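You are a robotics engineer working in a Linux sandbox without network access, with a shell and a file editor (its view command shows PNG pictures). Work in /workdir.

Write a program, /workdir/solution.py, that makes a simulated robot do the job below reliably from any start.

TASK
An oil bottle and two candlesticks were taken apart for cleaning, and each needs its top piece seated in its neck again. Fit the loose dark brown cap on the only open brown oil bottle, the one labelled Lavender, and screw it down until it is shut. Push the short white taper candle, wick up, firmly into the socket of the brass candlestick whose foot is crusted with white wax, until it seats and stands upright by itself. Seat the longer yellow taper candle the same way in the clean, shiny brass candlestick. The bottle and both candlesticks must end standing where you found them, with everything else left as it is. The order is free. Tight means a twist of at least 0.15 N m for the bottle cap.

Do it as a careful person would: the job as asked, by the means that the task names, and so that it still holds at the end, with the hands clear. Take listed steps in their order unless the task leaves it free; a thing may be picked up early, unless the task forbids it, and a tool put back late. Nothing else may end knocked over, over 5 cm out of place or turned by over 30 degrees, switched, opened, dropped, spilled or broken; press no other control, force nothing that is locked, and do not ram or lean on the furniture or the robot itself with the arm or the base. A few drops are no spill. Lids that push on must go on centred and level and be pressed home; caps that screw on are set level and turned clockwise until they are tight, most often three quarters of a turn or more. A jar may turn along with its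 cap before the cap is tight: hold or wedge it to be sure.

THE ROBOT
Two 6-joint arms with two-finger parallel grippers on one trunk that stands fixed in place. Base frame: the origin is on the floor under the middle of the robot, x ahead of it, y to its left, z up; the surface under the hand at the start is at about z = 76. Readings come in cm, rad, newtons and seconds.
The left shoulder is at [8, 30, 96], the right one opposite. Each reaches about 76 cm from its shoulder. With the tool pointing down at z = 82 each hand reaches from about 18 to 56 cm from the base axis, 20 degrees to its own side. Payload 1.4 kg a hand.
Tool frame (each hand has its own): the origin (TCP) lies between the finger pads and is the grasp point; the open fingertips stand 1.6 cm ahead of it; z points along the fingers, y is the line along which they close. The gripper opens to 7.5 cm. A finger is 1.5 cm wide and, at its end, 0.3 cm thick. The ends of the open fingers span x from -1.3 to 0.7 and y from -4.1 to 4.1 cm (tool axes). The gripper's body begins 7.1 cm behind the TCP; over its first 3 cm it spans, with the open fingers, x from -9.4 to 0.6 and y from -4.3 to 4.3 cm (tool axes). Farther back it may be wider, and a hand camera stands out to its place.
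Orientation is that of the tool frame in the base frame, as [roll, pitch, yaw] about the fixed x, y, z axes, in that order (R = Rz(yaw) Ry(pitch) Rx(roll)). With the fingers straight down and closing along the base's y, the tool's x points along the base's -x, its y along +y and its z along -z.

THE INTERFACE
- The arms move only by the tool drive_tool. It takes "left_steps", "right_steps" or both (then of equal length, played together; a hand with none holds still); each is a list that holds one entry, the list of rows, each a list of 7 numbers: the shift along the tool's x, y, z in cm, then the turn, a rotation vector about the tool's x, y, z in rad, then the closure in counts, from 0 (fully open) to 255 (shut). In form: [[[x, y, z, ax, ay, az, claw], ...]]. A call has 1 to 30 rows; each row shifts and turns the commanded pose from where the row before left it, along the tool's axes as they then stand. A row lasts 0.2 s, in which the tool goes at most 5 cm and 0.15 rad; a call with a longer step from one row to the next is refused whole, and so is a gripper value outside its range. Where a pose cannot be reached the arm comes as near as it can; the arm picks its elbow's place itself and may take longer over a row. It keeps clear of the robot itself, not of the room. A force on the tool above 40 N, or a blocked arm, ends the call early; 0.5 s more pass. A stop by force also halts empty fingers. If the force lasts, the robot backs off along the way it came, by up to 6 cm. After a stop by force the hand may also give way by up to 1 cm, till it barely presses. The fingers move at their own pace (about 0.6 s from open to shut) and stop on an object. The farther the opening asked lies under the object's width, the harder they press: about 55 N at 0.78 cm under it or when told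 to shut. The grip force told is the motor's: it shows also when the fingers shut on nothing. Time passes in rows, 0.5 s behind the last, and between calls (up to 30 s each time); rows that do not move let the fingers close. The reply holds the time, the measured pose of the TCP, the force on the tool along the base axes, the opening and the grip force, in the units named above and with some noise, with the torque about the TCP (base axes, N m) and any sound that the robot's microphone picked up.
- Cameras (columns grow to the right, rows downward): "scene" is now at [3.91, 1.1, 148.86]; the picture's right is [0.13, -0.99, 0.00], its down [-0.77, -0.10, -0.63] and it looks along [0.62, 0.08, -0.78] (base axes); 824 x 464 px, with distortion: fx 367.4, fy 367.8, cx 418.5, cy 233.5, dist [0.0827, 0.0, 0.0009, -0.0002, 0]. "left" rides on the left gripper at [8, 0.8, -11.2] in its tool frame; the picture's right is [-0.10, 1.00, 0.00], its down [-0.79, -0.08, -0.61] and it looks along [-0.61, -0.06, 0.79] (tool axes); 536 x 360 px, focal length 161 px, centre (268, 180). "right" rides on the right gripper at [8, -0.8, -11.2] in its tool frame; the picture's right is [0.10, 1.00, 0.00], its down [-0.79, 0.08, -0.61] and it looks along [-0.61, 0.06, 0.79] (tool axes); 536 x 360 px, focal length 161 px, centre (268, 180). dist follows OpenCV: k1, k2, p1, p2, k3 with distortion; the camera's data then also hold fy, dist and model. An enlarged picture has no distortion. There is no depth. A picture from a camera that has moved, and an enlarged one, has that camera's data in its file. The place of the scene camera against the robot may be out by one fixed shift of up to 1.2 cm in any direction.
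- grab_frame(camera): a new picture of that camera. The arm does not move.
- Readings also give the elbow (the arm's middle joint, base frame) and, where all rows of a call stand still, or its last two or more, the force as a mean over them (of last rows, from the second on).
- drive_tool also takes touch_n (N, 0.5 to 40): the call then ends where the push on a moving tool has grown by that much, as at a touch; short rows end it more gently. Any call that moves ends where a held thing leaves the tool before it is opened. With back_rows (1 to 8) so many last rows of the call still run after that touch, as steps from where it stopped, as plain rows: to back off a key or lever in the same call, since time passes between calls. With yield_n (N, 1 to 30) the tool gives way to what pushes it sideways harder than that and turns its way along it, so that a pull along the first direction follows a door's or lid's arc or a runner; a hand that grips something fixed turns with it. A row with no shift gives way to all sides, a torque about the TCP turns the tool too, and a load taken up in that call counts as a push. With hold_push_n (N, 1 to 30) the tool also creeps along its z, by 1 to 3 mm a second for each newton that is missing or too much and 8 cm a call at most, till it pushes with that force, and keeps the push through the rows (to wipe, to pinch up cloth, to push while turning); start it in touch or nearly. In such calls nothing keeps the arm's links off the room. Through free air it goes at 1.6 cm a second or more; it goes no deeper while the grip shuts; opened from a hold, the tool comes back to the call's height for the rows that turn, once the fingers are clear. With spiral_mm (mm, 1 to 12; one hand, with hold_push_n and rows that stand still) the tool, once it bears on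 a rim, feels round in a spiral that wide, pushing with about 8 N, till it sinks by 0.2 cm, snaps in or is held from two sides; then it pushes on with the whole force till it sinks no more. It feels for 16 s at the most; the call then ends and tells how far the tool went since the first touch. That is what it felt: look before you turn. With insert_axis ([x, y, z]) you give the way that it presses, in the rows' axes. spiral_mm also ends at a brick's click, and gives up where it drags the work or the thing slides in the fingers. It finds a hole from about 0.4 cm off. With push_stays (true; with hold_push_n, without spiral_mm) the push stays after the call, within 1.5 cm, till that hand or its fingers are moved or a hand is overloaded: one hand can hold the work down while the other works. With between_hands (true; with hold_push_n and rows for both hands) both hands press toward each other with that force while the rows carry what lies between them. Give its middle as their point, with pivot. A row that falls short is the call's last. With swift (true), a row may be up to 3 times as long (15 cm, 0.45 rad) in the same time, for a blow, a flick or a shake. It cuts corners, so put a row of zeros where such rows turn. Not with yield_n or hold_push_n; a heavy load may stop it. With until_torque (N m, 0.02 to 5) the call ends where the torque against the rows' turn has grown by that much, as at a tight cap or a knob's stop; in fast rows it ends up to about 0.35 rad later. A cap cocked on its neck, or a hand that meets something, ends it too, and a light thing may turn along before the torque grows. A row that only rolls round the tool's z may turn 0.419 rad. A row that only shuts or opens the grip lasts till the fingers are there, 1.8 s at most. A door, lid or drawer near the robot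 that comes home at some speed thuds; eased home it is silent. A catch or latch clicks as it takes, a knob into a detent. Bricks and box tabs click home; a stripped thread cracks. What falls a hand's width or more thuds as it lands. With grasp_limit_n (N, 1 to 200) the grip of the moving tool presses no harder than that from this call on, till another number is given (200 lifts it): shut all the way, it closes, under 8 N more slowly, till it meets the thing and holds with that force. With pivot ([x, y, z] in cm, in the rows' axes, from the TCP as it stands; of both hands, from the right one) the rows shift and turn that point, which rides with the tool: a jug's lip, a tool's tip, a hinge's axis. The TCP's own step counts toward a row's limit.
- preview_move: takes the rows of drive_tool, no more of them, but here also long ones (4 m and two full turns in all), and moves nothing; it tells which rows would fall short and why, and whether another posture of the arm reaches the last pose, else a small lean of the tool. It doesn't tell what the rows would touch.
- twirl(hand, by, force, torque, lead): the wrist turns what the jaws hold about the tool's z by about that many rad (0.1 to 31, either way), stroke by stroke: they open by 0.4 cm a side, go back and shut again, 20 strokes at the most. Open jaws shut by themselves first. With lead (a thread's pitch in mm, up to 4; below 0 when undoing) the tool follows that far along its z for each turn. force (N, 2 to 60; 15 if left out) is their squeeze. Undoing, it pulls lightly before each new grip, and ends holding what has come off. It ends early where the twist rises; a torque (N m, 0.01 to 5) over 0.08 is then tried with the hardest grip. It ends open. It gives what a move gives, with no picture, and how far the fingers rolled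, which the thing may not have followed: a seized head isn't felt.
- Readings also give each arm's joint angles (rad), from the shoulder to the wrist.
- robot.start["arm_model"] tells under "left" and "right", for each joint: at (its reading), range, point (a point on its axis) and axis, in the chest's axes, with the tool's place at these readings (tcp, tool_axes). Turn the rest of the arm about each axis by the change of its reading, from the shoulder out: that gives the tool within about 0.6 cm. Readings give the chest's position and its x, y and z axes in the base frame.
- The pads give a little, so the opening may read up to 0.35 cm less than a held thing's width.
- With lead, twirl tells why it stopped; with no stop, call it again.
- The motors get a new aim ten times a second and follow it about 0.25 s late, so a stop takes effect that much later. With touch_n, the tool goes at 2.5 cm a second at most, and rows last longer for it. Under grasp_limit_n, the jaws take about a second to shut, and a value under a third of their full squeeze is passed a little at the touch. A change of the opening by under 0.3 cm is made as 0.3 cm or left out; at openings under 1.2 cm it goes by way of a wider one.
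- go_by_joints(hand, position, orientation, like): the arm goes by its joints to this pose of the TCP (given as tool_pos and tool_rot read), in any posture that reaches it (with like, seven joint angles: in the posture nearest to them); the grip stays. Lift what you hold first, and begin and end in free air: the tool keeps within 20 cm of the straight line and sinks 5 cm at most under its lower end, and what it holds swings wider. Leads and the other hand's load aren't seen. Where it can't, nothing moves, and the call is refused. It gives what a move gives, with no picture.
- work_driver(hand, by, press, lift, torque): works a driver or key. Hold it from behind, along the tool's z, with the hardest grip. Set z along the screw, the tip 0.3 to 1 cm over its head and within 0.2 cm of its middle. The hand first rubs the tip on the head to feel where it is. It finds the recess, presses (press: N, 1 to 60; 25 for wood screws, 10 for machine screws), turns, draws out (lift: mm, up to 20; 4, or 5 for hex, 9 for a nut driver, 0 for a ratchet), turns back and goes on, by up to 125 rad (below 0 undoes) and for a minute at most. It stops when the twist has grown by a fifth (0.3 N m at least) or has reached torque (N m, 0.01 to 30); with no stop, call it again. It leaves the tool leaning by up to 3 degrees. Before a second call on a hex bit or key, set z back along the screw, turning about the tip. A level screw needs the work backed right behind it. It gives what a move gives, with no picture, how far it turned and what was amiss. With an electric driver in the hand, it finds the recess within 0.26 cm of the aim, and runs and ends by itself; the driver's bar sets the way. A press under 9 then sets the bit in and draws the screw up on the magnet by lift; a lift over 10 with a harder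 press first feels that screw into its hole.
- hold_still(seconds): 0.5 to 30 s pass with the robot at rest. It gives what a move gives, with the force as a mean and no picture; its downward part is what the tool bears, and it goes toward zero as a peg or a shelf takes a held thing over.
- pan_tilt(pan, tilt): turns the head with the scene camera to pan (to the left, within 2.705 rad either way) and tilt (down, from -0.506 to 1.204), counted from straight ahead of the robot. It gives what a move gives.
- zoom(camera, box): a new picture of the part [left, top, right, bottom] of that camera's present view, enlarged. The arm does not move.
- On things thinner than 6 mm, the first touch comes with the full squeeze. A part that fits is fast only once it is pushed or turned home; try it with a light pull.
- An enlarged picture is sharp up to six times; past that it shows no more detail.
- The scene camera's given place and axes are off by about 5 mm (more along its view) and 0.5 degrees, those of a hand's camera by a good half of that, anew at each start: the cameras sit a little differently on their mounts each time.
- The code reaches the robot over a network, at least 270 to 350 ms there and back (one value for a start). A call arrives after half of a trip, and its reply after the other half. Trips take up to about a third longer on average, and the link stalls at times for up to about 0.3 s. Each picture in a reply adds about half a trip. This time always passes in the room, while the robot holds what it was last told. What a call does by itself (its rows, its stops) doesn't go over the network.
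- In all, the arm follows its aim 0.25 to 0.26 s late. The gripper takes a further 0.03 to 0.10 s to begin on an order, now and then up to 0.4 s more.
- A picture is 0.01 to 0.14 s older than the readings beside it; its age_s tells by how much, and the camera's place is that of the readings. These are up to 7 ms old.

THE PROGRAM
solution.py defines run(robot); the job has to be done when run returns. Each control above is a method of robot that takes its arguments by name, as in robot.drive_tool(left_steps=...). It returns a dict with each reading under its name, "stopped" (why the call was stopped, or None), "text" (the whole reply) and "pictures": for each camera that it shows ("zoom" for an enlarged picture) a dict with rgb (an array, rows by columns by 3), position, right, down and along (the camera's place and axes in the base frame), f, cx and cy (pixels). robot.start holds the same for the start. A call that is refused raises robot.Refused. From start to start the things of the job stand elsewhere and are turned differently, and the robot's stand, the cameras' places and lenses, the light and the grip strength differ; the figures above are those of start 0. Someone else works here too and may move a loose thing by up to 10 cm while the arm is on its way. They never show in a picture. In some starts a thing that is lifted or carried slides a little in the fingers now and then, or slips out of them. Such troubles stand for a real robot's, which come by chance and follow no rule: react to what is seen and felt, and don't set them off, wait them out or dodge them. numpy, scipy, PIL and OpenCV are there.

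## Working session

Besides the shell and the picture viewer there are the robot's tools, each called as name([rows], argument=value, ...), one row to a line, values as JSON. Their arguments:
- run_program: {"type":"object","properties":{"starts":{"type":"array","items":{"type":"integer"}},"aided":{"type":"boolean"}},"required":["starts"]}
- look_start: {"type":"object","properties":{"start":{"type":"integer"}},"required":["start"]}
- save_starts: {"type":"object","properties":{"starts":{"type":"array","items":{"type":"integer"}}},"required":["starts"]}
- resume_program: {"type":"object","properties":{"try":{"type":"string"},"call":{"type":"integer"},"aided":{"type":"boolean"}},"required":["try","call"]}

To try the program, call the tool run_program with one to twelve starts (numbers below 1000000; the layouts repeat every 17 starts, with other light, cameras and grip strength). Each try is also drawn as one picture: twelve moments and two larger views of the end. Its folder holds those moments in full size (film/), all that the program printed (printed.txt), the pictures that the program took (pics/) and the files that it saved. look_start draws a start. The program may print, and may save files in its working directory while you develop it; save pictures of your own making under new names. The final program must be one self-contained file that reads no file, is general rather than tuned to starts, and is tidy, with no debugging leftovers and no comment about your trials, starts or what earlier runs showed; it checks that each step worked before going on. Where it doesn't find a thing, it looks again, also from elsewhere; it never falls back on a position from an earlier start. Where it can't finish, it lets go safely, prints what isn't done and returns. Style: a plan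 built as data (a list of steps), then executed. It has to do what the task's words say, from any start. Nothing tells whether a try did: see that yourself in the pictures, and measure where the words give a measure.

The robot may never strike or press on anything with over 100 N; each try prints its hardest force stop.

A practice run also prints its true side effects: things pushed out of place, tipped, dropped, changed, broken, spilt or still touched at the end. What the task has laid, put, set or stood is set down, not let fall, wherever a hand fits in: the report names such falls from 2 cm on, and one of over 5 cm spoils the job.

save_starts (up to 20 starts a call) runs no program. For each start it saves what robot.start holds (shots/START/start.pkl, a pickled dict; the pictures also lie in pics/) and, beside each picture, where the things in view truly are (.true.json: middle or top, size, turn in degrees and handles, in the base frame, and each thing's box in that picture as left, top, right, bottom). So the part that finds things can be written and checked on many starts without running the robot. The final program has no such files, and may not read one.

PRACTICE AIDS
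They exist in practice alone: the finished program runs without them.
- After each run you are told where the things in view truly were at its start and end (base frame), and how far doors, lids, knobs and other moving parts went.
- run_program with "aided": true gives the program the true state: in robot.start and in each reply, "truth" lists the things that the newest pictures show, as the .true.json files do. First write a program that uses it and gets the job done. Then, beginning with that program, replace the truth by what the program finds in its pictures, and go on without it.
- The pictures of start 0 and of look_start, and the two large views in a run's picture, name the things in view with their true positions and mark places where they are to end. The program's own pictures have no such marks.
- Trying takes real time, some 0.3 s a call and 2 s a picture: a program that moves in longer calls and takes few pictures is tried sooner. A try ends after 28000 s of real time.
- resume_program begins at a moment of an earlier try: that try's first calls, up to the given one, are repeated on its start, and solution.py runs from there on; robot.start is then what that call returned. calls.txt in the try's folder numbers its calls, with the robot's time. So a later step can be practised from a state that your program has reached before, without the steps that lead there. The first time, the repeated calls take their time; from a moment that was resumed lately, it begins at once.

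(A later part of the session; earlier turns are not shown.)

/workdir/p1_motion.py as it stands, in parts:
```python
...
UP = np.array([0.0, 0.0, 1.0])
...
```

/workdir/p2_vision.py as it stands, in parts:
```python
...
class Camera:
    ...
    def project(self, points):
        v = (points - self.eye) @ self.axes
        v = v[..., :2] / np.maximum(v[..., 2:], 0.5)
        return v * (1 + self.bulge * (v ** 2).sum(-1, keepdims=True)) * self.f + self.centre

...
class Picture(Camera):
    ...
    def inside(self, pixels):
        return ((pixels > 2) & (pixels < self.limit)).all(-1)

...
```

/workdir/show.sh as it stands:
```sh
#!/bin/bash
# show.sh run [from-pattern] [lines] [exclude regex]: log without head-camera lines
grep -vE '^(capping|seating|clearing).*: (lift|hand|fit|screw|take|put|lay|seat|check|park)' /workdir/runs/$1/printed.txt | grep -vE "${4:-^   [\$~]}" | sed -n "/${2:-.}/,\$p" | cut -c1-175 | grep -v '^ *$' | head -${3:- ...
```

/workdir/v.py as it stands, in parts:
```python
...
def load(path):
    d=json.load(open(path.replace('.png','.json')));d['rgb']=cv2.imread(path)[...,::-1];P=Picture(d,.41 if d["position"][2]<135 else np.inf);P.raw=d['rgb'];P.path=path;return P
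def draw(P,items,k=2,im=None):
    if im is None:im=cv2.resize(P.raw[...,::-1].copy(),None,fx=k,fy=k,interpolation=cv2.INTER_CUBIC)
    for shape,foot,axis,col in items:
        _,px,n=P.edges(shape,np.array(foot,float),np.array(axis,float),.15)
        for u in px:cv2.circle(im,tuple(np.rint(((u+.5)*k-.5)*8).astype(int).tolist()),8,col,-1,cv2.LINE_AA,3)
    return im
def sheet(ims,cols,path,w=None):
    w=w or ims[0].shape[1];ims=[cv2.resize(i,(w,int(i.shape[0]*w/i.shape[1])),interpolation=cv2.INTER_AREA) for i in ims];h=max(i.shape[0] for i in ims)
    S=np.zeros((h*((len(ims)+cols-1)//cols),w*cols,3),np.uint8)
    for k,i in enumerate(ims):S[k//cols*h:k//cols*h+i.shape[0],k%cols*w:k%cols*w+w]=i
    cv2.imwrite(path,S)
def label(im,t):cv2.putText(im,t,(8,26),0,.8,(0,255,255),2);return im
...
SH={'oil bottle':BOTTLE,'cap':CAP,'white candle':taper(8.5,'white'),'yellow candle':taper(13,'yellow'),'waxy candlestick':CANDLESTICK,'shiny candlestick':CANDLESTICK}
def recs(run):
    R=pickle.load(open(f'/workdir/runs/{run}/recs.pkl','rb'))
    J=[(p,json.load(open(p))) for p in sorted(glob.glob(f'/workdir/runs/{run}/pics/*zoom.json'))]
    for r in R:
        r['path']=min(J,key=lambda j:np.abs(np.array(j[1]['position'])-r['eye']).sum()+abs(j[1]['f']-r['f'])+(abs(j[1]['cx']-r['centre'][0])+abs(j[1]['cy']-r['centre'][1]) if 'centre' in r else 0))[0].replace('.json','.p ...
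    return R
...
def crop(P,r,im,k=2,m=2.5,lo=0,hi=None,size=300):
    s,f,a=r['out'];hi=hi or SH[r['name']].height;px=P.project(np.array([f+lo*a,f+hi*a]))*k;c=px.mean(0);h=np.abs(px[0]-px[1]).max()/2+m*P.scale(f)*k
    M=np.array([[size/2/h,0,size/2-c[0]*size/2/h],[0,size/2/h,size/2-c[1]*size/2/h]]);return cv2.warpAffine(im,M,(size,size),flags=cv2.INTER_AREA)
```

```bash
cd /workdir && sed -n 318,340p p3_job.py; ./show.sh 034_start104 . 200 '^   [~]' | grep -E "candle|^--" | cut -c1-170 | head -90
```

```text
        self.need(bottle, cap)
        arm = self.capper = min(self.arms, key=lambda arm: max(
            np.linalg.norm(bottle.at(0) - arm.base), np.linalg.norm(cap.at(0) - arm.base) + 12))
        self.keeper = self.other(arm)
        R = self.upright_grip(arm, bottle, NECK_GRIP, 65, 5.5)
        self.pick_up(arm, bottle, lambda: (bottle.at(NECK_GRIP), swung(UP, bottle.axis) @ R),
                     5.5, 40, 1.85)

    def over_bottle(self, R):
        """That attitude, turned to the heading at which the two hands clear each other."""
        return turned((rad(-27) * self.capper.sign - heading_of(R[:, 1]) + np.pi / 2) * UP) @ R

    def hand_over(self):
        bottle, arm, keeper = self.bottle, self.capper, self.keeper
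        meeting = np.array([35.4, 16.4 * arm.sign, TABLE + 13.5])
        self.travel(arm, *placing(bottle, BODY_GRIP, meeting, UP, self.over_bottle(bottle.home[2])),
                    speed=10)
        self.still_held(bottle)
        # The two arms' readings disagree a little, so the keeper goes by its own sight.
        seen, R = copy(bottle), attitude(rad(60) * arm.sign, rad(3))
        self.close_in(keeper, seen, lambda: (seen.at(BODY_GRIP) - 0.5 * R[:, 2],
                                             swung(UP, seen.axis) @ R), 7.5, 7, 1.8)
        self.shut_on(keeper, bottle, 200, 3.3)
-- lift_bottle call 4 t 6.7
-- search call 8 t 14.9
   $10 waxy candlest 0.70 mid [60.51 24.63 83.9 ] moved [-0.04 -0.07  0.  ] lean [ 0.  -0.3] turned 0.2 | [61.0, 22.0, 83.9] y-90 t0
   $11 waxy candlest 0.55 mid [ 60.59 -10.76  83.9 ] moved [-0.07 -0.09  0.  ] lean [-0.2 -0.1] turned 0.1 | [61.0, 22.0, 83.9] y-90 t0
   $14 white candle  0.50 mid [45.14 32.62 77.05] moved [-0.03 -0.05  0.  ] lean [3. 0.] turned 3.3 | [45.7, 30.0, 77.0] y-90 t91
   $14 white candle  0.61 mid [44.78 32.58 77.05] moved [-0.4  -0.09  0.  ] lean [-179.2   -0. ] turned 1.0 | [45.7, 30.0, 77.0] y-90 t91
   $15 yellow candle 0.34 mid [ 42.04 -18.77  77.05] moved [-1.06  0.04 -0.  ] lean [1.1 0. ] turned 0.6 | [43.5, -21.0, 77.0] y-90 t91
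   $15 yellow candle 0.37 mid [ 42.74 -18.82  77.05] moved [-0.36 -0.01  0.  ] lean [-179.6   -0.1] turned 0.1 | [43.5, -21.0, 77.0] y-90 t91
   $16 yellow candle 0.20 mid [58.81 49.88 77.05] moved [ 0.31 -0.17  0.  ] lean [97.8  0. ] turned 0.9 | [43.5, -21.0, 77.0] y-90 t91
   $16 yellow candle 0.27 mid [58.65 50.64 77.05] moved [0.15 0.59 0.  ] lean [-85.2  -0. ] turned 3.9 | [43.5, -21.0, 77.0] y-90 t91
   $17 yellow candle 0.34 mid [25.72 29.14 77.05] moved [-0.95 -0.74 -0.  ] lean [91.5 -0. ] turned 2.0 | [43.5, -21.0, 77.0] y-90 t91
   $17 yellow candle 0.36 mid [25.77 29.35 77.05] moved [-0.9  -0.52 -0.  ] lean [-90.4   0. ] turned 0.1 | [43.5, -21.0, 77.0] y-90 t91
   $18 yellow candle 0.37 mid [25.89 -2.65 77.05] moved [-0.95 -0.36 -0.  ] lean [91.6 -0. ] turned 1.8 | [43.5, -21.0, 77.0] y-90 t91
   $18 yellow candle 0.38 mid [25.89 -2.09 77.05] moved [-0.95  0.21 -0.  ] lean [-90.9  -0. ] turned 0.7 | [43.5, -21.0, 77.0] y-90 t91
-- hand_over call 26 t 51.9
-- lift_cap call 37 t 75.9
-- fit_cap call 46 t 95.6
-- screw_cap call 61 t 124.1
-- take_back call 105 t 197.3
-- put_back call 115 t 218.4
-- check_bottle call 121 t 230.0
   $128 white candle  0.60 mid [44.77 32.59 77.05] moved [-0.01  0.01  0.  ] lean [-179.2   -0. ] turned 0.1 | [45.7, 30.0, 77.0] y-90 t91
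   $129 waxy candlest 0.71 mid [60.52 24.62 83.9 ] moved [ 0.01 -0.01  0.  ] lean [-0.  -0.2] turned 0.2 | [61.0, 22.0, 83.9] y-90 t0
   $130 shiny candles 0.56 mid [ 60.58 -10.76  83.9 ] moved [-0. -0.  0.] lean [-0.1  0. ] turned 0.1 | [61.0, -13.0, 83.9] y-90 t0
-- search call 130 t 239.2
   $132 yellow candle 0.22 mid [58.82 49.88 77.05] moved [ 0.26 -0.21 -0.  ] lean [97.5  0. ] turned 0.3 | [43.5, -21.0, 77.0] y-90 t91
   $132 yellow candle 0.25 mid [58.77 50.59 77.05] moved [0.21 0.5  0.  ] lean [-86.   -0.1] turned 3.8 | [43.5, -21.0, 77.0] y-90 t91
   $133 yellow candle 0.33 mid [ 42.6  -18.76  77.05] moved [-0.51  0.05 -0.  ] lean [1. 0.] turned 0.4 | [43.5, -21.0, 77.0] y-90 t91
   $133 yellow candle 0.37 mid [ 41.87 -18.83  77.05] moved [-1.24 -0.02 -0.  ] lean [-179.7   -0. ] turned 0.3 | [43.5, -21.0, 77.0] y-90 t91
   $134 yellow candle 0.35 mid [25.72 29.17 77.05] moved [-0.94 -0.72 -0.  ] lean [91.5 -0. ] turned 2.0 | [43.5, -21.0, 77.0] y-90 t91
   $134 yellow candle 0.36 mid [25.77 29.2  77.05] moved [-0.9  -0.69 -0.  ] lean [-90.4   0. ] turned 0.1 | [43.5, -21.0, 77.0] y-90 t91
   $135 yellow candle 0.38 mid [25.89 -2.62 77.05] moved [-0.95 -0.76 -0.  ] lean [91.6 -0. ] turned 1.9 | [43.5, -21.0, 77.0] y-90 t91
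   $135 yellow candle 0.37 mid [25.9  -2.13 77.05] moved [-0.95 -0.27 -0.  ] lean [-90.9  -0. ] turned 0.7 | [43.5, -21.0, 77.0] y-90 t91
-- turn_candle call 135 t 239.2
   #138 white candle  0.45 mid [45.17 29.8  78.41] moved [ 0.4  -2.79  1.36] lean [-176.7   -0. ] turned 2.5 | [45.7, 30.0, 77.0] y-90 t91
   #140 white candle  0.76 mid [45.19 29.63 77.49] moved [ 0.01 -0.17 -0.93] lean [-179.9    4.9] turned 5.9 | [45.7, 30.0, 77.0] y-90 t91
-- lift_candle call 147 t 277.3
   #151 white candle  0.91 mid [47.16 33.47 76.61] moved [-0.31  0.85 -1.17] lean [-84.1   1.9] turned 1.8 | [48.0, 33.1, 77.0] y5 t91
   #153 white candle  0.76 mid [47.63 33.91 76.39] moved [ 0.47  0.44 -0.22] lean [-83.9   1. ] turned 0.9 | [48.0, 33.1, 77.0] y5 t91
-- seat_candle call 156 t 297.9
   #159 white candle  0.81 mid [60.34 24.39 99.29] moved [-0.16 -0.28  0.11] lean [11.8 -1.5] turned 0.5 | [60.3, 24.4, 100.0] y47 t11
   #159 waxy candlest 0.58 mid [60.78 21.51 83.2 ] moved [ 0.26 -3.12 -0.7 ] lean [1.8 1.3] turned 2.3 | [61.0, 22.0, 83.9] y-90 t0
   #161 white candle  0.72 mid [61.12 22.02 96.05] moved [ 0.02 -0.01  0.06] lean [14.  -0.2] turned 0.1 | [60.9, 22.1, 96.7] y47 t13
   #161 waxy candlest 0.67 mid [60.84 21.42 83.19] moved [ 0.05 -0.09 -0.01] lean [2.3 2.2] turned 1.0 | [61.0, 22.0, 83.9] y-90 t0
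-- check_candle call 172 t 333.0
   $176 waxy candlest 0.05 mid [58.05 23.07 83.9 ] moved [-2.79  1.65 -0.  ] lean [-0.1  0. ] turned 0.1 | [61.0, 22.0, 83.9] y-90 t0
-- search call 176 t 338.6
   $178 white candle  0.40 mid [ 40.35 -18.82  77.05] moved [-0.35  0.   -0.  ] lean [-1.4  0. ] turned 1.8 | [61.0, 22.0, 93.8] y47 t0
   $178 white candle  0.46 mid [ 40.49 -18.82  77.05] moved [-0.21  0.   -0.  ] lean [-179.5   -0. ] turned 0.2 | [61.0, 22.0, 93.8] y47 t0
   $179 white candle  0.33 mid [56.48 24.41 77.05] moved [-0.25 -0.01 -0.  ] lean [91.3 -0. ] turned 0.8 | [61.0, 22.0, 93.8] y47 t0
   $179 white candle  0.37 mid [56.48 24.25 77.05] moved [-0.25 -0.17 -0.  ] lean [-91.  -0.] turned 1.6 | [61.0, 22.0, 93.8] y47 t0
   $180 white candle  0.34 mid [80.7  33.77 77.05] moved [-0.38  0.79 -0.  ] lean [21.1 -0. ] turned 0.9 | [61.0, 22.0, 93.8] y47 t0
   $180 white candle  0.35 mid [80.74 32.84 77.05] moved [-0.35 -0.14 -0.  ] lean [-155.9    0. ] turned 2.0 | [61.0, 22.0, 93.8] y47 t0
   $181 white candle  0.27 mid [ 71.84 -48.17  77.05] moved [-0.02 -1.56  0.  ] lean [94.9  0.1] turned 1.9 | [61.0, 22.0, 93.8] y47 t0
   $181 white candle  0.27 mid [ 71.7  -46.86  77.05] moved [-0.16 -0.25  0.  ] lean [-82.4  -0. ] turned 0.7 | [61.0, 22.0, 93.8] y47 t0
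   $182 yellow candle 0.23 mid [58.74 50.15 77.05] moved [0.22 0.06 0.  ] lean [98.2  0. ] turned 0.1 | [43.5, -21.0, 77.0] y-90 t91
   $182 yellow candle 0.26 mid [58.78 50.6  77.05] moved [0.26 0.52 0.  ] lean [-86.1  -0.1] turned 4.3 | [43.5, -21.0, 77.0] y-90 t91
   $183 yellow candle 0.33 mid [ 42.62 -18.76  77.05] moved [-0.49  0.04 -0.  ] lean [1.1 0. ] turned 0.6 | [43.5, -21.0, 77.0] y-90 t91
   $183 yellow candle 0.37 mid [ 41.88 -18.83  77.05] moved [-1.23 -0.02 -0.  ] lean [-179.7   -0. ] turned 0.2 | [43.5, -21.0, 77.0] y-90 t91
   $184 yellow candle 0.35 mid [25.77 29.21 77.05] moved [-0.9  -0.63 -0.  ] lean [90.9 -0. ] turned 1.3 | [43.5, -21.0, 77.0] y-90 t91
   $184 yellow candle 0.37 mid [25.77 29.12 77.05] moved [-0.9  -0.72 -0.  ] lean [-90.4   0. ] turned 0.0 | [43.5, -21.0, 77.0] y-90 t91
   $185 yellow candle 0.38 mid [25.84 -2.1  77.05] moved [-1.   0.2 -0. ] lean [91. -0.] turned 1.2 | [43.5, -21.0, 77.0] y-90 t91
   $185 yellow candle 0.38 mid [25.9  -2.13 77.05] moved [-0.95  0.17 -0.  ] lean [-90.9  -0. ] turned 0.7 | [43.5, -21.0, 77.0] y-90 t91
seating the white candle: the white candle is not seen standing in its socket
-- check_candle call 185 t 338.6
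   $188 waxy candlest 0.04 mid [60.64 23.45 83.9 ] moved [-0.2   2.03  0.  ] lean [0. 0.] turned 0.0 | [61.0, 22.0, 83.9] y-90 t0
-- search call 188 t 361.1
   $190 shiny candles 0.58 mid [ 60.59 -10.76  83.9 ] moved [-0.07 -0.09  0.  ] lean [-0.2 -0.1] turned 0.1 | [61.0, -13.0, 83.9] y-90 t0
   $191 waxy candlest 0.55 mid [60.47 24.62 83.9 ] moved [-0.06 -0.08  0.  ] lean [ 0.1 -0.3] turned 0.2 | [61.0, 22.0, 83.9] y-90 t0
   $192 white candle  0.39 mid [ 40.36 -18.82  77.05] moved [-0.34  0.   -0.  ] lean [-1.4  0. ] turned 1.7 | [61.0, 22.0, 93.8] y47 t0
   $192 white candle  0.44 mid [ 40.49 -18.82  77.05] moved [-0.22 -0.   -0.  ] lean [-179.5   -0. ] turned 0.2 | [61.0, 22.0, 93.8] y47 t0
   $193 white candle  0.34 mid [80.69 33.77 77.05] moved [-0.39  0.79 -0.  ] lean [21.1 -0. ] turned 1.0 | [61.0, 22.0, 93.8] y47 t0
   $193 white candle  0.35 mid [80.74 32.84 77.05] moved [-0.35 -0.14 -0.  ] lean [-155.9    0. ] turned 2.0 | [61.0, 22.0, 93.8] y47 t0
   $194 white candle  0.33 mid [56.48 24.41 77.05] moved [-0.25 -0.01 -0.  ] lean [91.3 -0. ] turned 0.8 | [61.0, 22.0, 93.8] y47 t0
   $194 white candle  0.37 mid [56.48 24.24 77.05] moved [-0.24 -0.18 -0.  ] lean [-91.  -0.] turned 1.5 | [61.0, 22.0, 93.8] y47 t0
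   $195 white candle  0.27 mid [ 71.67 -46.68  77.05] moved [-0.19 -0.08 -0.  ] lean [95.   0.1] turned 1.8 | [61.0, 22.0, 93.8] y47 t0
   $195 white candle  0.25 mid [ 71.74 -46.54  77.05] moved [-0.11  0.05 -0.  ] lean [-84.3  -0. ] turned 1.1 | [61.0, 22.0, 93.8] y47 t0
   $196 yellow candle 0.21 mid [58.76 49.9  77.05] moved [ 0.19 -0.19  0.  ] lean [98.4  0.1] turned 0.6 | [43.5, -21.0, 77.0] y-90 t91
   $196 yellow candle 0.25 mid [58.8  50.31 77.05] moved [0.24 0.22 0.  ] lean [-86.1  -0.1] turned 3.8 | [43.5, -21.0, 77.0] y-90 t91
   $197 yellow candle 0.32 mid [ 42.83 -18.84  77.05] moved [-0.29 -0.03 -0.  ] lean [-1.1  0. ] turned 1.6 | [43.5, -21.0, 77.0] y-90 t91
   $197 yellow candle 0.36 mid [ 41.89 -18.83  77.05] moved [-1.23 -0.02 -0.  ] lean [-179.7   -0. ] turned 0.2 | [43.5, -21.0, 77.0] y-90 t91
   $198 yellow candle 0.37 mid [25.89 -2.85 77.05] moved [-0.95 -0.58 -0.  ] lean [91.6 -0. ] turned 1.9 | [43.5, -21.0, 77.0] y-90 t91
   $198 yellow candle 0.37 mid [25.89 -2.07 77.05] moved [-0.95  0.2  -0.  ] lean [-90.9  -0. ] turned 0.6 | [43.5, -21.0, 77.0] y-90 t91
   $199 yellow candle 0.40 mid [ 25.91 -13.37  77.05] moved [-1.01 -1.21  0.  ] lean [91. -0.] turned 1.3 | [43.5, -21.0, 77.0] y-90 t91
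   $199 yellow candle 0.37 mid [ 25.91 -13.44  77.05] moved [-1.01 -1.27  0.  ] lean [-90.3   0. ] turned 0.1 | [43.5, -21.0, 77.0] y-90 t91
seating the white candle: the white candle is not seen standing in its socket
-- check_candle call 199 t 361.1
   $202 waxy candlest 0.61 mid [60.47 24.6  83.9 ] moved [-0.   -0.02  0.  ] lean [ 0.1 -0.2] turned 0.2 | [61.0, 22.0, 83.9] y-90 t0
   $202 white candle  0.58 mid [60.51 24.51 94.  ] moved [ 0.03 -0.07  0.15] lean [-0.4 -0.3] turned 0.5 | [61.0, 22.0, 93.8] y47 t0
   $205 shiny candles 0.56 mid [ 60.58 -10.77  83.9 ] moved [-0.01 -0.01  0.  ] lean [-0.1  0. ] turned 0.1 | [61.0, -13.0, 83.9] y-90 t0
```

```bash
cd /workdir && grep -l "t1[5-8][0-9]" runs/03*/printed.txt; for d in runs/031* runs/034*; do echo $d $(grep pressed $d/printed.txt | sed -E 's/.*\] y[-0-9]+ (t[0-9]+) .*\] y[-0-9]+ (t[0-9]+)/\1/' | tr '\n' ' '); done; ls runs/034_start104 runs/034_start104/film | head -60; ls shots | head -40
```

```text
runs/034_start104/printed.txt
runs/031_start100 t1 t1
runs/031_start11 t1 t0
runs/031_start12 t1 t2
runs/031_start13 t0 t0
runs/031_start14 t0 t1
runs/031_start15 t1 t2
runs/031_start16 t1
runs/031_start22 t0 t1
runs/034_start101 t2 t1
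runs/034_start102 t1 t1
runs/034_start103 t0
runs/034_start104 t1 t177
runs/034_start105 t1 t1
runs/034_start106 t0 t2
runs/034_start107 t0 t1
runs/034_start108 t0 t1
runs/034_start109 t0
runs/034_start110 t2 t1
runs/034_start111 t0 t1
runs/034_start112 t1 t2
runs/034_start104:
calls.txt
film
film.png
pics
printed.txt
recs.pkl
solution.py
state_105.pkl
state_115.pkl
state_121.pkl
state_135.pkl
state_147.pkl
state_156.pkl
state_172.pkl
state_185.pkl
state_199.pkl
state_228.pkl
state_240.pkl
state_248.pkl
state_26.pkl
state_264.pkl
state_273.pkl
state_37.pkl
state_4.pkl
state_46.pkl
state_61.pkl

runs/034_start104/film:
00_0s.png
01_32s.png
02_63s.png
03_99s.png
04_126s.png
05_181s.png
06_225s.png
07_304s.png
08_362s.png
09_439s.png
10_513s.png
11_535s.png
0
1
10
11
12
13
14
15
16
2
3
4
5
6
7
8
9
```

```bash
cd /workdir && ./show.sh 034_start104 "check_candle call 199" 200 '^   [~]' | grep -E "yellow|^--" | cut -c1-150 | awk '!/mid \[ ?(25|58|71)/' | head -50
cat > t1.py <<'E'
from v import *
R=recs('034_start104')
ims=[]
for r in R:
    if r['name']=='yellow candle' and abs(r['out'][1][1]+19)<3 and r['out'][1][0]>30 and r['out'][1][2]<80 and (not ims or ims[-1][0]!=r['n']):
        P=load(r['path']);m=r['out'][1]+6.5*r['out'][2]
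        c=P.rgb[tuple(np.rint(P.project(m+UP)).astype(int)[::-1])];print(r['n'],r['path'][-14:],c,c[1]/c[0],c[2]/c[0])
        ims.append((r['n'],label(crop(P,r,draw(P,[]),m=3,size=400),'%d %.2f'%(r['n'],r['out'][0]))))
sheet([i for _,i in ims[:1]+ims[4:]][:9],3,'view/a.png',330)
E
python3 t1.py
```

```text
-- check_candle call 199 t 361.1
-- search call 205 t 388.3
   $208 yellow candle 0.33 mid [ 43.03 -18.76  77.05] moved [-0.08  0.04 -0.  ] lean [1.1 0. ] turned 0.4 | [43.5, -21.0, 77.0] y-90 t91
   $208 yellow candle 0.36 mid [ 42.74 -18.82  77.05] moved [-0.37 -0.02  0.  ] lean [-179.7   -0.1] turned 0.4 | [43.5, -21.0, 77.0] y-90 t91
-- search call 212 t 401.4
   $214 yellow candle 0.36 mid [ 41.71 -19.19  77.05] moved [-1.01 -0.02 -0.  ] lean [-1.1  0.1] turned 1.3 | [43.5, -21.0, 77.0] y-90 t91
   $214 yellow candle 0.41 mid [ 41.78 -19.18  77.05] moved [-0.93 -0.02  0.  ] lean [-179.6   -0.1] turned 0.1 | [43.5, -21.0, 77.0] y-90 t91
-- search call 219 t 415.3
   $221 yellow candle 0.39 mid [27.22 -4.02 77.05] moved [-0.07 -0.03 -0.  ] lean [89.6  0. ] turned 0.2 | [43.5, -21.0, 77.0] y-90 t91
   $221 yellow candle 0.37 mid [27.22 -4.7  77.05] moved [-0.06 -0.72  0.  ] lean [-89.1   0. ] turned 1.1 | [43.5, -21.0, 77.0] y-90 t91
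   $222 yellow candle 0.37 mid [27.1  29.29 77.05] moved [-0.06  0.01  0.  ] lean [89.6  0. ] turned 0.1 | [43.5, -21.0, 77.0] y-90 t91
   $222 yellow candle 0.35 mid [27.1  29.05 77.05] moved [-0.06 -0.23 -0.  ] lean [-89.1   0. ] turned 1.2 | [43.5, -21.0, 77.0] y-90 t91
   $223 yellow candle 0.29 mid [ 43.84 -18.57  77.05] moved [ 0.12  0.03 -0.  ] lean [ 1.4 -0. ] turned 0.9 | [43.5, -21.0, 77.0] y-90 t91
   $223 yellow candle 0.38 mid [ 42.44 -18.61  77.05] moved [-1.28 -0.01 -0.  ] lean [-179.7   -0. ] turned 0.2 | [43.5, -21.0, 77.0] y-90 t91
   $224 yellow candle 0.33 mid [ 27.28 -19.37  77.05] moved [-0.08 -0.16  0.  ] lean [89.5  0. ] turned 0.1 | [43.5, -21.0, 77.0] y-90 t91
   $224 yellow candle 0.33 mid [ 27.28 -19.46  77.05] moved [-0.08 -0.25  0.  ] lean [-89.1   0. ] turned 1.3 | [43.5, -21.0, 77.0] y-90 t91
-- search call 225 t 430.1
   #227 yellow candle 0.70 mid [ 42.93 -23.62  77.05] moved [ 0.57  0.52 -0.  ] lean [1.7 0.2] turned 6.0 | [43.5, -21.0, 77.0] y-90 t91
   #227 yellow candle 0.69 mid [ 42.86 -23.62  77.05] moved [0.5  0.52 0.  ] lean [-176.4   -0.1] turned 4.0 | [43.5, -21.0, 77.0] y-90 t91
-- turn_candle call 228 t 439.0
   #231 yellow candle 0.75 mid [ 42.7  -21.15  77.52] moved [-0.23  2.47  0.47] lean [-2.7 -0.7] turned 4.4 | [43.5, -21.0, 77.0] y-90 t91
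   #233 yellow candle 0.61 mid [ 42.75 -21.12  77.38] moved [ 0.05  0.03 -0.14] lean [-2.3 -1.2] turned 0.6 | [43.5, -21.0, 77.0] y-90 t91
-- lift_candle call 240 t 465.3
   #243 yellow candle 0.76 mid [ 43.39 -23.41  77.1 ] moved [-0.1   0.14 -0.22] lean [86.9  0.5] turned 1.7 | [43.9, -22.5, 77.0] y-1 t91
   #245 yellow candle 0.55 mid [ 43.68 -23.44  77.07] moved [ 0.29 -0.03 -0.03] lean [86.7  1. ] turned 0.6 | [43.9, -22.5, 77.0] y-1 t91
-- seat_candle call 248 t 478.9
   #251 yellow candle 0.43 mid [ 60.95 -10.32 101.48] moved [0.12 0.16 0.11] lean [10.2  4.7] turned 1.7 | [60.4, -10.1, 102.4] y-61 t169
   #253 yellow candle 0.35 mid [ 61.99 -12.89  98.12] moved [0.   0.02 0.01] lean [14.1  2.1] turned 0.2 | [61.5, -12.4, 98.9] y-62 t166
-- check_candle call 264 t 513.3
   $268 yellow candle 0.33 mid [ 60.54 -10.81  96.3 ] moved [-0.01 -0.07  0.2 ] lean [-0.2 -1.7] turned 1.7 | [60.9, -13.0, 96.1] y-62 t180
-- search call 268 t 519.6
   $273 yellow candle 0.25 mid [ 80.02 -14.11  77.05] moved [-0.07  0.18 -0.  ] lean [170.4  -0. ] turned 2.7 | [60.9, -13.0, 96.1] y-62 t180
   $273 yellow candle 0.22 mid [ 81.4  -14.33  77.05] moved [ 1.31 -0.04  0.  ] lean [-8.4 -0. ] turned 1.5 | [60.9, -13.0, 96.1] y-62 t180
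seating the yellow candle: the yellow candle is not seen standing in its socket
-- check_candle call 273 t 519.6
   $276 yellow candle 0.33 mid [ 60.56 -10.76  96.3 ] moved [0.01 0.   0.19] lean [0.3 1. ] turned 1.0 | [60.9, -13.0, 96.1] y-62 t180
15 s/019_zoom.png [254.62 254.84 170.89] 1.0008401 0.6711318
133 s/162_zoom.png [254.   254.15 168.8 ] 1.0005648 0.66454184
183 s/162_zoom.png [254.   254.15 168.8 ] 1.0005648 0.66454184
197 s/232_zoom.png [254.79 254.88 163.88] 1.0003463 0.6431951
208 s/162_zoom.png [253.91 253.95 165.33] 1.0001478 0.6511072
214 s/250_zoom.png [254.09 254.68 163.2 ] 1.0023352 0.64227444
223 s/259_zoom.png [254.51 254.37 165.76] 0.9994386 0.65129226
231 s/268_zoom.png [213.14 176.83  88.38] 0.82965565 0.41464806
233 s/270_zoom.png [148.94 120.15  55.93] 0.8067134 0.37551197
```

View /workdir/view/a.png

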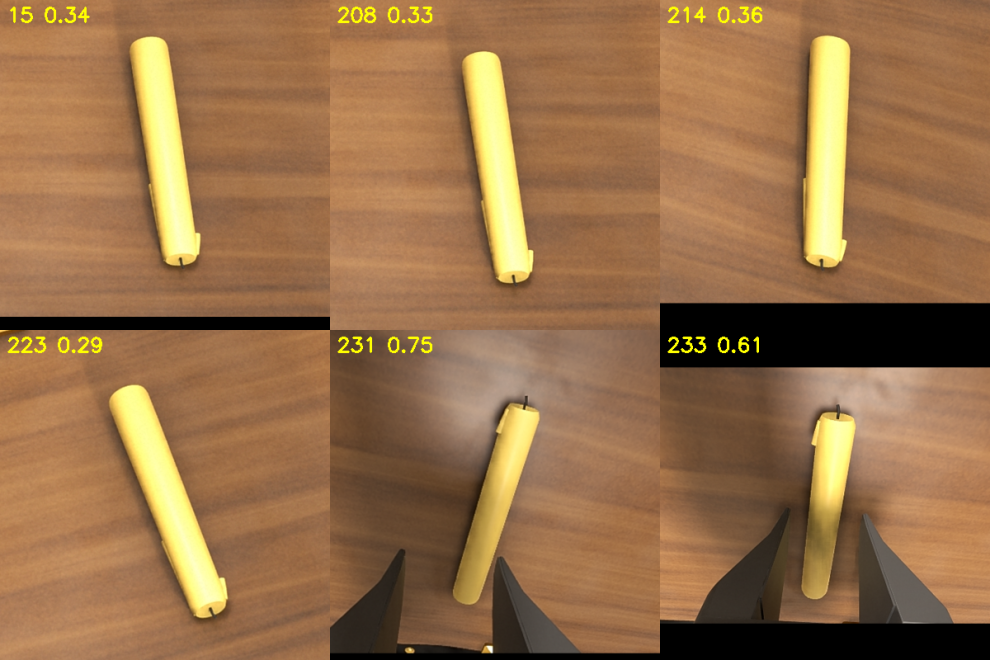

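save_starts(starts=[200,201,202,203,204,205,206,207,208,209,210,211,212,213,214,215,216,217,218,219])

```text
shots/200: start.pkl, pics/000_scene.true.json, pics/000_right.true.json, pics/000_left.true.json
shots/201: start.pkl, pics/000_scene.true.json, pics/000_right.true.json, pics/000_left.true.json
shots/202: start.pkl, pics/000_scene.true.json, pics/000_right.true.json, pics/000_left.true.json
shots/203: start.pkl, pics/000_scene.true.json, pics/000_right.true.json, pics/000_left.true.json
shots/204: start.pkl, pics/000_scene.true.json, pics/000_right.true.json, pics/000_left.true.json
shots/205: start.pkl, pics/000_scene.true.json, pics/000_right.true.json, pics/000_left.true.json
shots/206: start.pkl, pics/000_scene.true.json, pics/000_right.true.json, pics/000_left.true.json
shots/207: start.pkl, pics/000_scene.true.json, pics/000_right.true.json, pics/000_left.true.json
shots/208: start.pkl, pics/000_scene.true.json, pics/000_right.true.json, pics/000_left.true.json
shots/209: start.pkl, pics/000_scene.true.json, pics/000_right.true.json, pics/000_left.true.json
shots/210: start.pkl, pics/000_scene.true.json, pics/000_right.true.json, pics/000_left.true.json
shots/211: start.pkl, pics/000_scene.true.json, pics/000_right.true.json, pics/000_left.true.json
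shots/212: start.pkl, pics/000_scene.true.json, pics/000_right.true.json, pics/000_left.true.json
shots/213: start.pkl, pics/000_scene.true.json, pics/000_right.true.json, pics/000_left.true.json
shots/214: start.pkl, pics/000_scene.true.json, pics/000_right.true.json, pics/000_left.true.json
shots/215: start.pkl, pics/000_scene.true.json, pics/000_right.true.json, pics/000_left.true.json
shots/216: start.pkl, pics/000_scene.true.json, pics/000_right.true.json, pics/000_left.true.json
shots/217: start.pkl, pics/000_scene.true.json, pics/000_right.true.json, pics/000_left.true.json
shots/218: start.pkl, pics/000_scene.true.json, pics/000_right.true.json, pics/000_left.true.json
shots/219: start.pkl, pics/000_scene.true.json, pics/000_right.true.json, pics/000_left.true.json
```

save_starts(starts=[220,221,222,223,224,225,226,227,228,229,230,231,232,233,234,235,236,237,238,239])

```text
shots/220: start.pkl, pics/000_scene.true.json, pics/000_right.true.json, pics/000_left.true.json
shots/221: start.pkl, pics/000_scene.true.json, pics/000_right.true.json, pics/000_left.true.json
shots/222: start.pkl, pics/000_scene.true.json, pics/000_right.true.json, pics/000_left.true.json
shots/223: start.pkl, pics/000_scene.true.json, pics/000_right.true.json, pics/000_left.true.json
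shots/224: start.pkl, pics/000_scene.true.json, pics/000_right.true.json, pics/000_left.true.json
shots/225: start.pkl, pics/000_scene.true.json, pics/000_right.true.json, pics/000_left.true.json
shots/226: start.pkl, pics/000_scene.true.json, pics/000_right.true.json, pics/000_left.true.json
shots/227: start.pkl, pics/000_scene.true.json, pics/000_right.true.json, pics/000_left.true.json
shots/228: start.pkl, pics/000_scene.true.json, pics/000_right.true.json, pics/000_left.true.json
shots/229: start.pkl, pics/000_scene.true.json, pics/000_right.true.json, pics/000_left.true.json
shots/230: start.pkl, pics/000_scene.true.json, pics/000_right.true.json, pics/000_left.true.json
shots/231: start.pkl, pics/000_scene.true.json, pics/000_right.true.json, pics/000_left.true.json
shots/232: start.pkl, pics/000_scene.true.json, pics/000_right.true.json, pics/000_left.true.json
shots/233: start.pkl, pics/000_scene.true.json, pics/000_right.true.json, pics/000_left.true.json
shots/234: start.pkl, pics/000_scene.true.json, pics/000_right.true.json, pics/000_left.true.json
shots/235: start.pkl, pics/000_scene.true.json, pics/000_right.true.json, pics/000_left.true.json
shots/236: start.pkl, pics/000_scene.true.json, pics/000_right.true.json, pics/000_left.true.json
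shots/237: start.pkl, pics/000_scene.true.json, pics/000_right.true.json, pics/000_left.true.json
shots/238: start.pkl, pics/000_scene.true.json, pics/000_right.true.json, pics/000_left.true.json
shots/239: start.pkl, pics/000_scene.true.json, pics/000_right.true.json, pics/000_left.true.json
```

save_starts(starts=[240,241,242,243,244,245,246,247,248,249,250,251,252,253,254,255,256,257,258,104])

```text
shots/240: start.pkl, pics/000_scene.true.json, pics/000_right.true.json, pics/000_left.true.json
shots/241: start.pkl, pics/000_scene.true.json, pics/000_right.true.json, pics/000_left.true.json
shots/242: start.pkl, pics/000_scene.true.json, pics/000_right.true.json, pics/000_left.true.json
shots/243: start.pkl, pics/000_scene.true.json, pics/000_right.true.json, pics/000_left.true.json
shots/244: start.pkl, pics/000_scene.true.json, pics/000_right.true.json, pics/000_left.true.json
shots/245: start.pkl, pics/000_scene.true.json, pics/000_right.true.json, pics/000_left.true.json
shots/246: start.pkl, pics/000_scene.true.json, pics/000_right.true.json, pics/000_left.true.json
shots/247: start.pkl, pics/000_scene.true.json, pics/000_right.true.json, pics/000_left.true.json
shots/248: start.pkl, pics/000_scene.true.json, pics/000_right.true.json, pics/000_left.true.json
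shots/249: start.pkl, pics/000_scene.true.json, pics/000_right.true.json, pics/000_left.true.json
shots/250: start.pkl, pics/000_scene.true.json, pics/000_right.true.json, pics/000_left.true.json
shots/251: start.pkl, pics/000_scene.true.json, pics/000_right.true.json, pics/000_left.true.json
shots/252: start.pkl, pics/000_scene.true.json, pics/000_right.true.json, pics/000_left.true.json
shots/253: start.pkl, pics/000_scene.true.json, pics/000_right.true.json, pics/000_left.true.json
shots/254: start.pkl, pics/000_scene.true.json, pics/000_right.true.json, pics/000_left.true.json
shots/255: start.pkl, pics/000_scene.true.json, pics/000_right.true.json, pics/000_left.true.json
shots/256: start.pkl, pics/000_scene.true.json, pics/000_right.true.json, pics/000_left.true.json
shots/257: start.pkl, pics/000_scene.true.json, pics/000_right.true.json, pics/000_left.true.json
shots/258: start.pkl, pics/000_scene.true.json, pics/000_right.true.json, pics/000_left.true.json
shots/104: start.pkl, pics/000_scene.true.json, pics/000_right.true.json, pics/000_left.true.json
```

```bash
cd /workdir && cat > gains.py <<'E'
from v import *
S=sorted(int(s) for s in os.listdir('shots'))
D={}
for cam in ('scene','left','right'):
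    rows=[]
    for s in S:
        p=f'shots/{s}/pics/000_{cam}.png';P=load(p)
        pts=np.array([[x,y,76.] for x in (44,48,52) for y in (-8,-4,0,4)]) if cam=='scene' else np.array([[x,y*(1 if cam=='left' else -1),76.] for x in (44,47,50) for y in (36,40,44)])
        px=np.rint(P.project(pts)).astype(int);px=px[P.inside(px)]
        big=cv2.blur(P.rgb,(7,7));c=np.median(big[px[:,1],px[:,0]],0)
        rows.append([s,*c,c[1]/c[0],c[2]/c[0],(P.raw.max(-1)>=254).mean()])
    A=D[cam]=np.array(rows)
    print(cam,'R',np.percentile(A[:,1],[0,5,25,50,75,95,100]),'g/r',np.percentile(A[:,4],[0,5,50,95,100]),'b/r',np.percentile(A[:,5],[0,5,50,95,100]))
    print('  104:',A[A[:,0]==104][0],'brightest',A[np.argsort(-A[:,1])[:6],0].astype(int),'darkest',A[np.argsort(A[:,1])[:6],0].astype(int),'bluest',A[np.argsort(-A[:,5])[:4],0].astype(int),'reddest',A[np.argsort(A[:,5])[:4],0].astype(int))
A=D['scene'];o=np.argsort(A[:,1]);pick=[*A[o[:3],0],104,*A[o[-3:],0],A[A[:,5].argmax(),0],A[A[:,5].argmin(),0]]
sheet([label(cv2.imread(f'shots/{int(s)}/pics/000_scene.png')[60:420,150:700].copy(),str(int(s))) for s in pick],3,'view/a.png',400)
E
python3 gains.py
```

```text
scene R [ 94.48 110.02 120.96 129.47 139.41 148.18 152.39] g/r [0.65 0.67 0.7  0.74 0.83] b/r [0.41 0.43 0.47 0.52 0.6 ]
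  104: [104.   150.5  105.87  71.59   0.7    0.48   0.02] brightest [240 205 223 104   3 227] darkest [244 246 214 217 242 241] bluest [217 212 246 201] reddest [202  15 237 255]
left R [ 84.62  89.15  96.88 104.1  108.59 117.86 141.67] g/r [0.63 0.66 0.69 0.73 0.75] b/r [0.38 0.42 0.46 0.51 0.53]
  104: [104.    93.46  62.09  42.28   0.66   0.45   0.  ] brightest [201 241 255 240 210 202] darkest [  6 253   3 227 231 238] bluest [227 253 235 223] reddest [232 204 230 237]
right R [ 84.64  93.67 105.78 111.24 119.12 126.94 135.78] g/r [0.64 0.66 0.68 0.71 0.73] b/r [0.41 0.42 0.45 0.5  0.52]
  104: [104.   125.79  86.83  57.83   0.69   0.46   0.  ] brightest [231 239 244 226 201 227] darkest [232 216 220 237 211 212] bluest [227 256 216 229] reddest [225 219 228 236]
```

View /workdir/view/a.png

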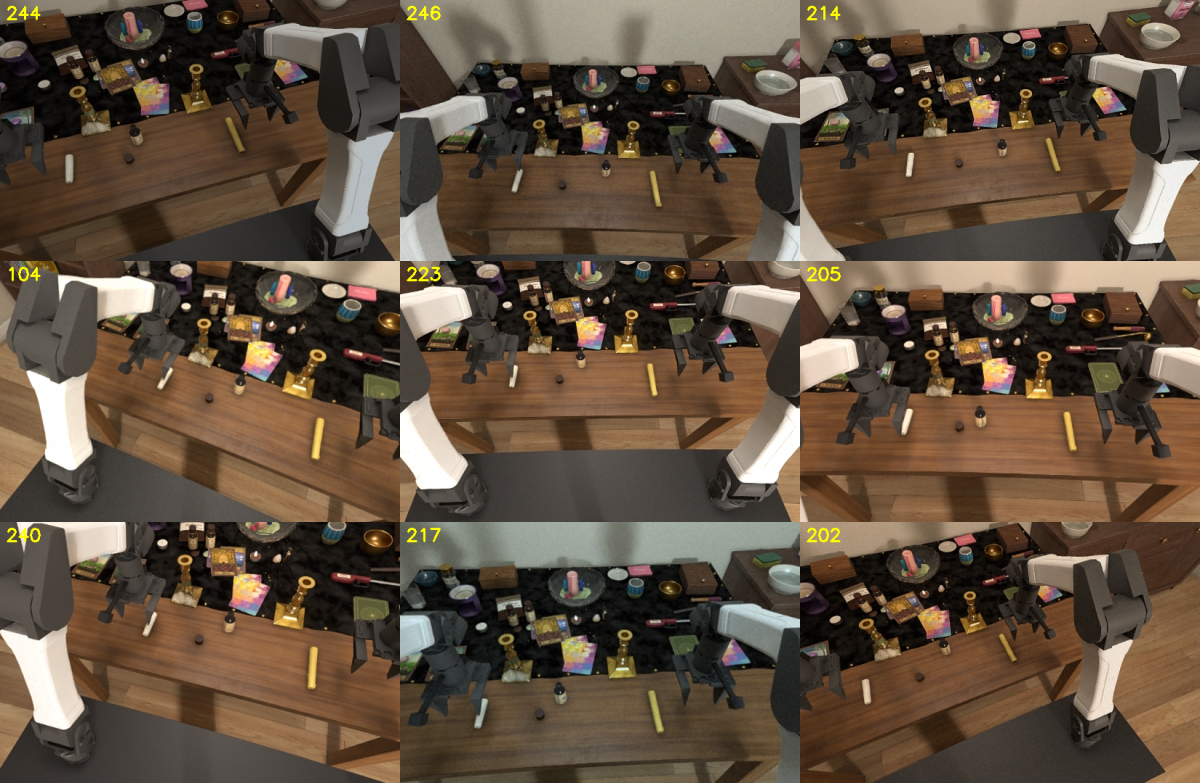

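```bash
cd /workdir && cat > t2.py <<'E'
from v import *
for run in sorted(os.path.basename(p) for p in glob.glob('runs/03[14]_*')):
    R=recs(run);out=[]
    P=load(f'runs/{run}/pics/000_scene.png');pts=np.array([[x,y,76.] for x in (44,48,52) for y in (-8,-4,0,4)]);px=np.rint(P.project(pts)).astype(int);px=px[P.inside(px)]
    c0=np.median(cv2.blur(P.rgb,(7,7))[px[:,1],px[:,0]],0);out.append('start %3d %.2f %.2f'%(c0[0],c0[1]/c0[0],c0[2]/c0[0]))
    seen=set()
    for r in R:
        T=r['true']
        if r['eye'][2]>135 and r['name'] in('yellow candle','white candle','cap') and r['name'] not in seen and T and np.linalg.norm(r['out'][1]+r['out'][2]*SH[r['name']].height/2-T['centre'])<4:
            seen.add(r['name']);P=load(r['path']);c=np.median(P.rgb.reshape(-1,3),0);m=r['out'][1]+SH[r['name']].height/2*r['out'][2]
            k=P.rgb[tuple(np.rint(P.project(m+UP)).astype(int)[::-1])]
            out.append('%s tab %3d %.2f %.2f own %s'%(r['name'][:3],c[0],c[1]/c[0],c[2]/c[0],k.astype(int)))
    print(run[4:],' | '.join(out))
E
python3 t2.py; cat runs/034_start104/pics/019_zoom.json
```

```text
start100 start 141 0.69 0.47 | cap tab 164 0.71 0.48 own [108  80  70] | whi tab 159 0.68 0.44 own [254 254 251] | yel tab 163 0.69 0.45 own [254 225 123]
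start11 start 129 0.71 0.50 | cap tab 158 0.72 0.49 own [105  80  70] | whi tab 152 0.70 0.45 own [254 254 252] | yel tab 158 0.70 0.46 own [254 225 118]
start12 start 128 0.69 0.47 | cap tab 151 0.69 0.47 own [91 68 59] | whi tab 143 0.67 0.44 own [254 254 241] | yel tab 150 0.69 0.47 own [254 248 162]
start13 start 146 0.69 0.46 | cap tab 158 0.69 0.48 own [95 72 61] | whi tab 152 0.68 0.44 own [253 253 246] | yel tab 156 0.69 0.46 own [254 245 144]
start14 start 142 0.69 0.46 | cap tab 165 0.70 0.47 own [108  79  68] | whi tab 159 0.68 0.43 own [253 254 250] | yel tab 164 0.69 0.44 own [254 226 119]
start15 start 144 0.65 0.41 | cap tab 169 0.66 0.43 own [112  78  64] | whi tab 163 0.64 0.39 own [254 251 233] | yel tab 167 0.65 0.41 own [254 217 114]
start16 start 143 0.67 0.43 | whi tab 156 0.67 0.42 own [253 252 244] | yel tab 160 0.69 0.46 own [254 253 179] | cap tab 163 0.70 0.45 own [106  77  64]
start22 start 125 0.72 0.49 | cap tab 154 0.72 0.50 own [100  77  67] | whi tab 150 0.69 0.45 own [254 254 248] | yel tab 153 0.70 0.47 own [251 217 113]
start101 start 121 0.69 0.45 | cap tab 142 0.70 0.47 own [88 65 56] | whi tab 132 0.68 0.44 own [241 238 227] | yel tab 141 0.70 0.47 own [243 235 155]
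start102 start 131 0.69 0.47 | cap tab 147 0.70 0.48 own [95 70 60] | whi tab 137 0.68 0.44 own [253 253 237] | yel tab 146 0.70 0.48 own [253 247 161]
start103 start 126 0.72 0.50 | cap tab 152 0.71 0.48 own [96 73 63] | whi tab 144 0.70 0.45 own [254 254 246] | yel tab 153 0.71 0.46 own [254 240 141]
start104 start 150 0.70 0.48 | cap tab 172 0.71 0.48 own [105  82  69] | whi tab 165 0.69 0.44 own [254 254 254] | yel tab 170 0.70 0.46 own [254 254 170]
start105 start 127 0.70 0.49 | cap tab 147 0.72 0.50 own [89 71 61] | whi tab 139 0.69 0.45 own [252 254 241] | yel tab 143 0.71 0.47 own [253 246 158]
start106 start 116 0.73 0.53 | cap tab 143 0.72 0.51 own [89 71 62] | whi tab 138 0.70 0.46 own [245 247 239] | yel tab 140 0.71 0.49 own [245 241 157]
start107 start 113 0.70 0.47 | cap tab 136 0.71 0.48 own [88 66 57] | whi tab 132 0.68 0.44 own [231 228 216] | yel tab 135 0.69 0.45 own [221 190 100]
start108 start 125 0.75 0.53 | cap tab 144 0.76 0.55 own [93 74 67] | whi tab 139 0.73 0.50 own [246 254 252] | yel tab 143 0.74 0.51 own [234 212 116]
start109 start 127 0.69 0.48 | cap tab 152 0.70 0.47 own [93 69 59] | whi tab 143 0.68 0.45 own [254 254 241] | yel tab 152 0.69 0.45 own [254 233 134]
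start110 start 123 0.69 0.48 | cap tab 145 0.71 0.50 own [89 70 62] | whi tab 137 0.69 0.45 own [252 251 239] | yel tab 141 0.70 0.47 own [251 242 155]
start111 start 132 0.70 0.48 | cap tab 146 0.71 0.50 own [90 71 63] | whi tab 140 0.69 0.45 own [254 254 243] | yel tab 142 0.70 0.48 own [253 244 154]
start112 start 113 0.71 0.50 | cap tab 137 0.72 0.51 own [93 72 63] | whi tab 131 0.69 0.46 own [239 239 228] | yel tab 134 0.70 0.48 own [228 196 104]
{"position": [3.36, 0.01, 148.13], "right": [0.0012, -1.0, 0.0], "down": [-0.8304, -0.001, -0.5572], "along": [0.5572, 0.0007, -0.8304], "f": 2041.1, "cx": -59.7, "cy": 56.6, "age_s": 0.128}
```

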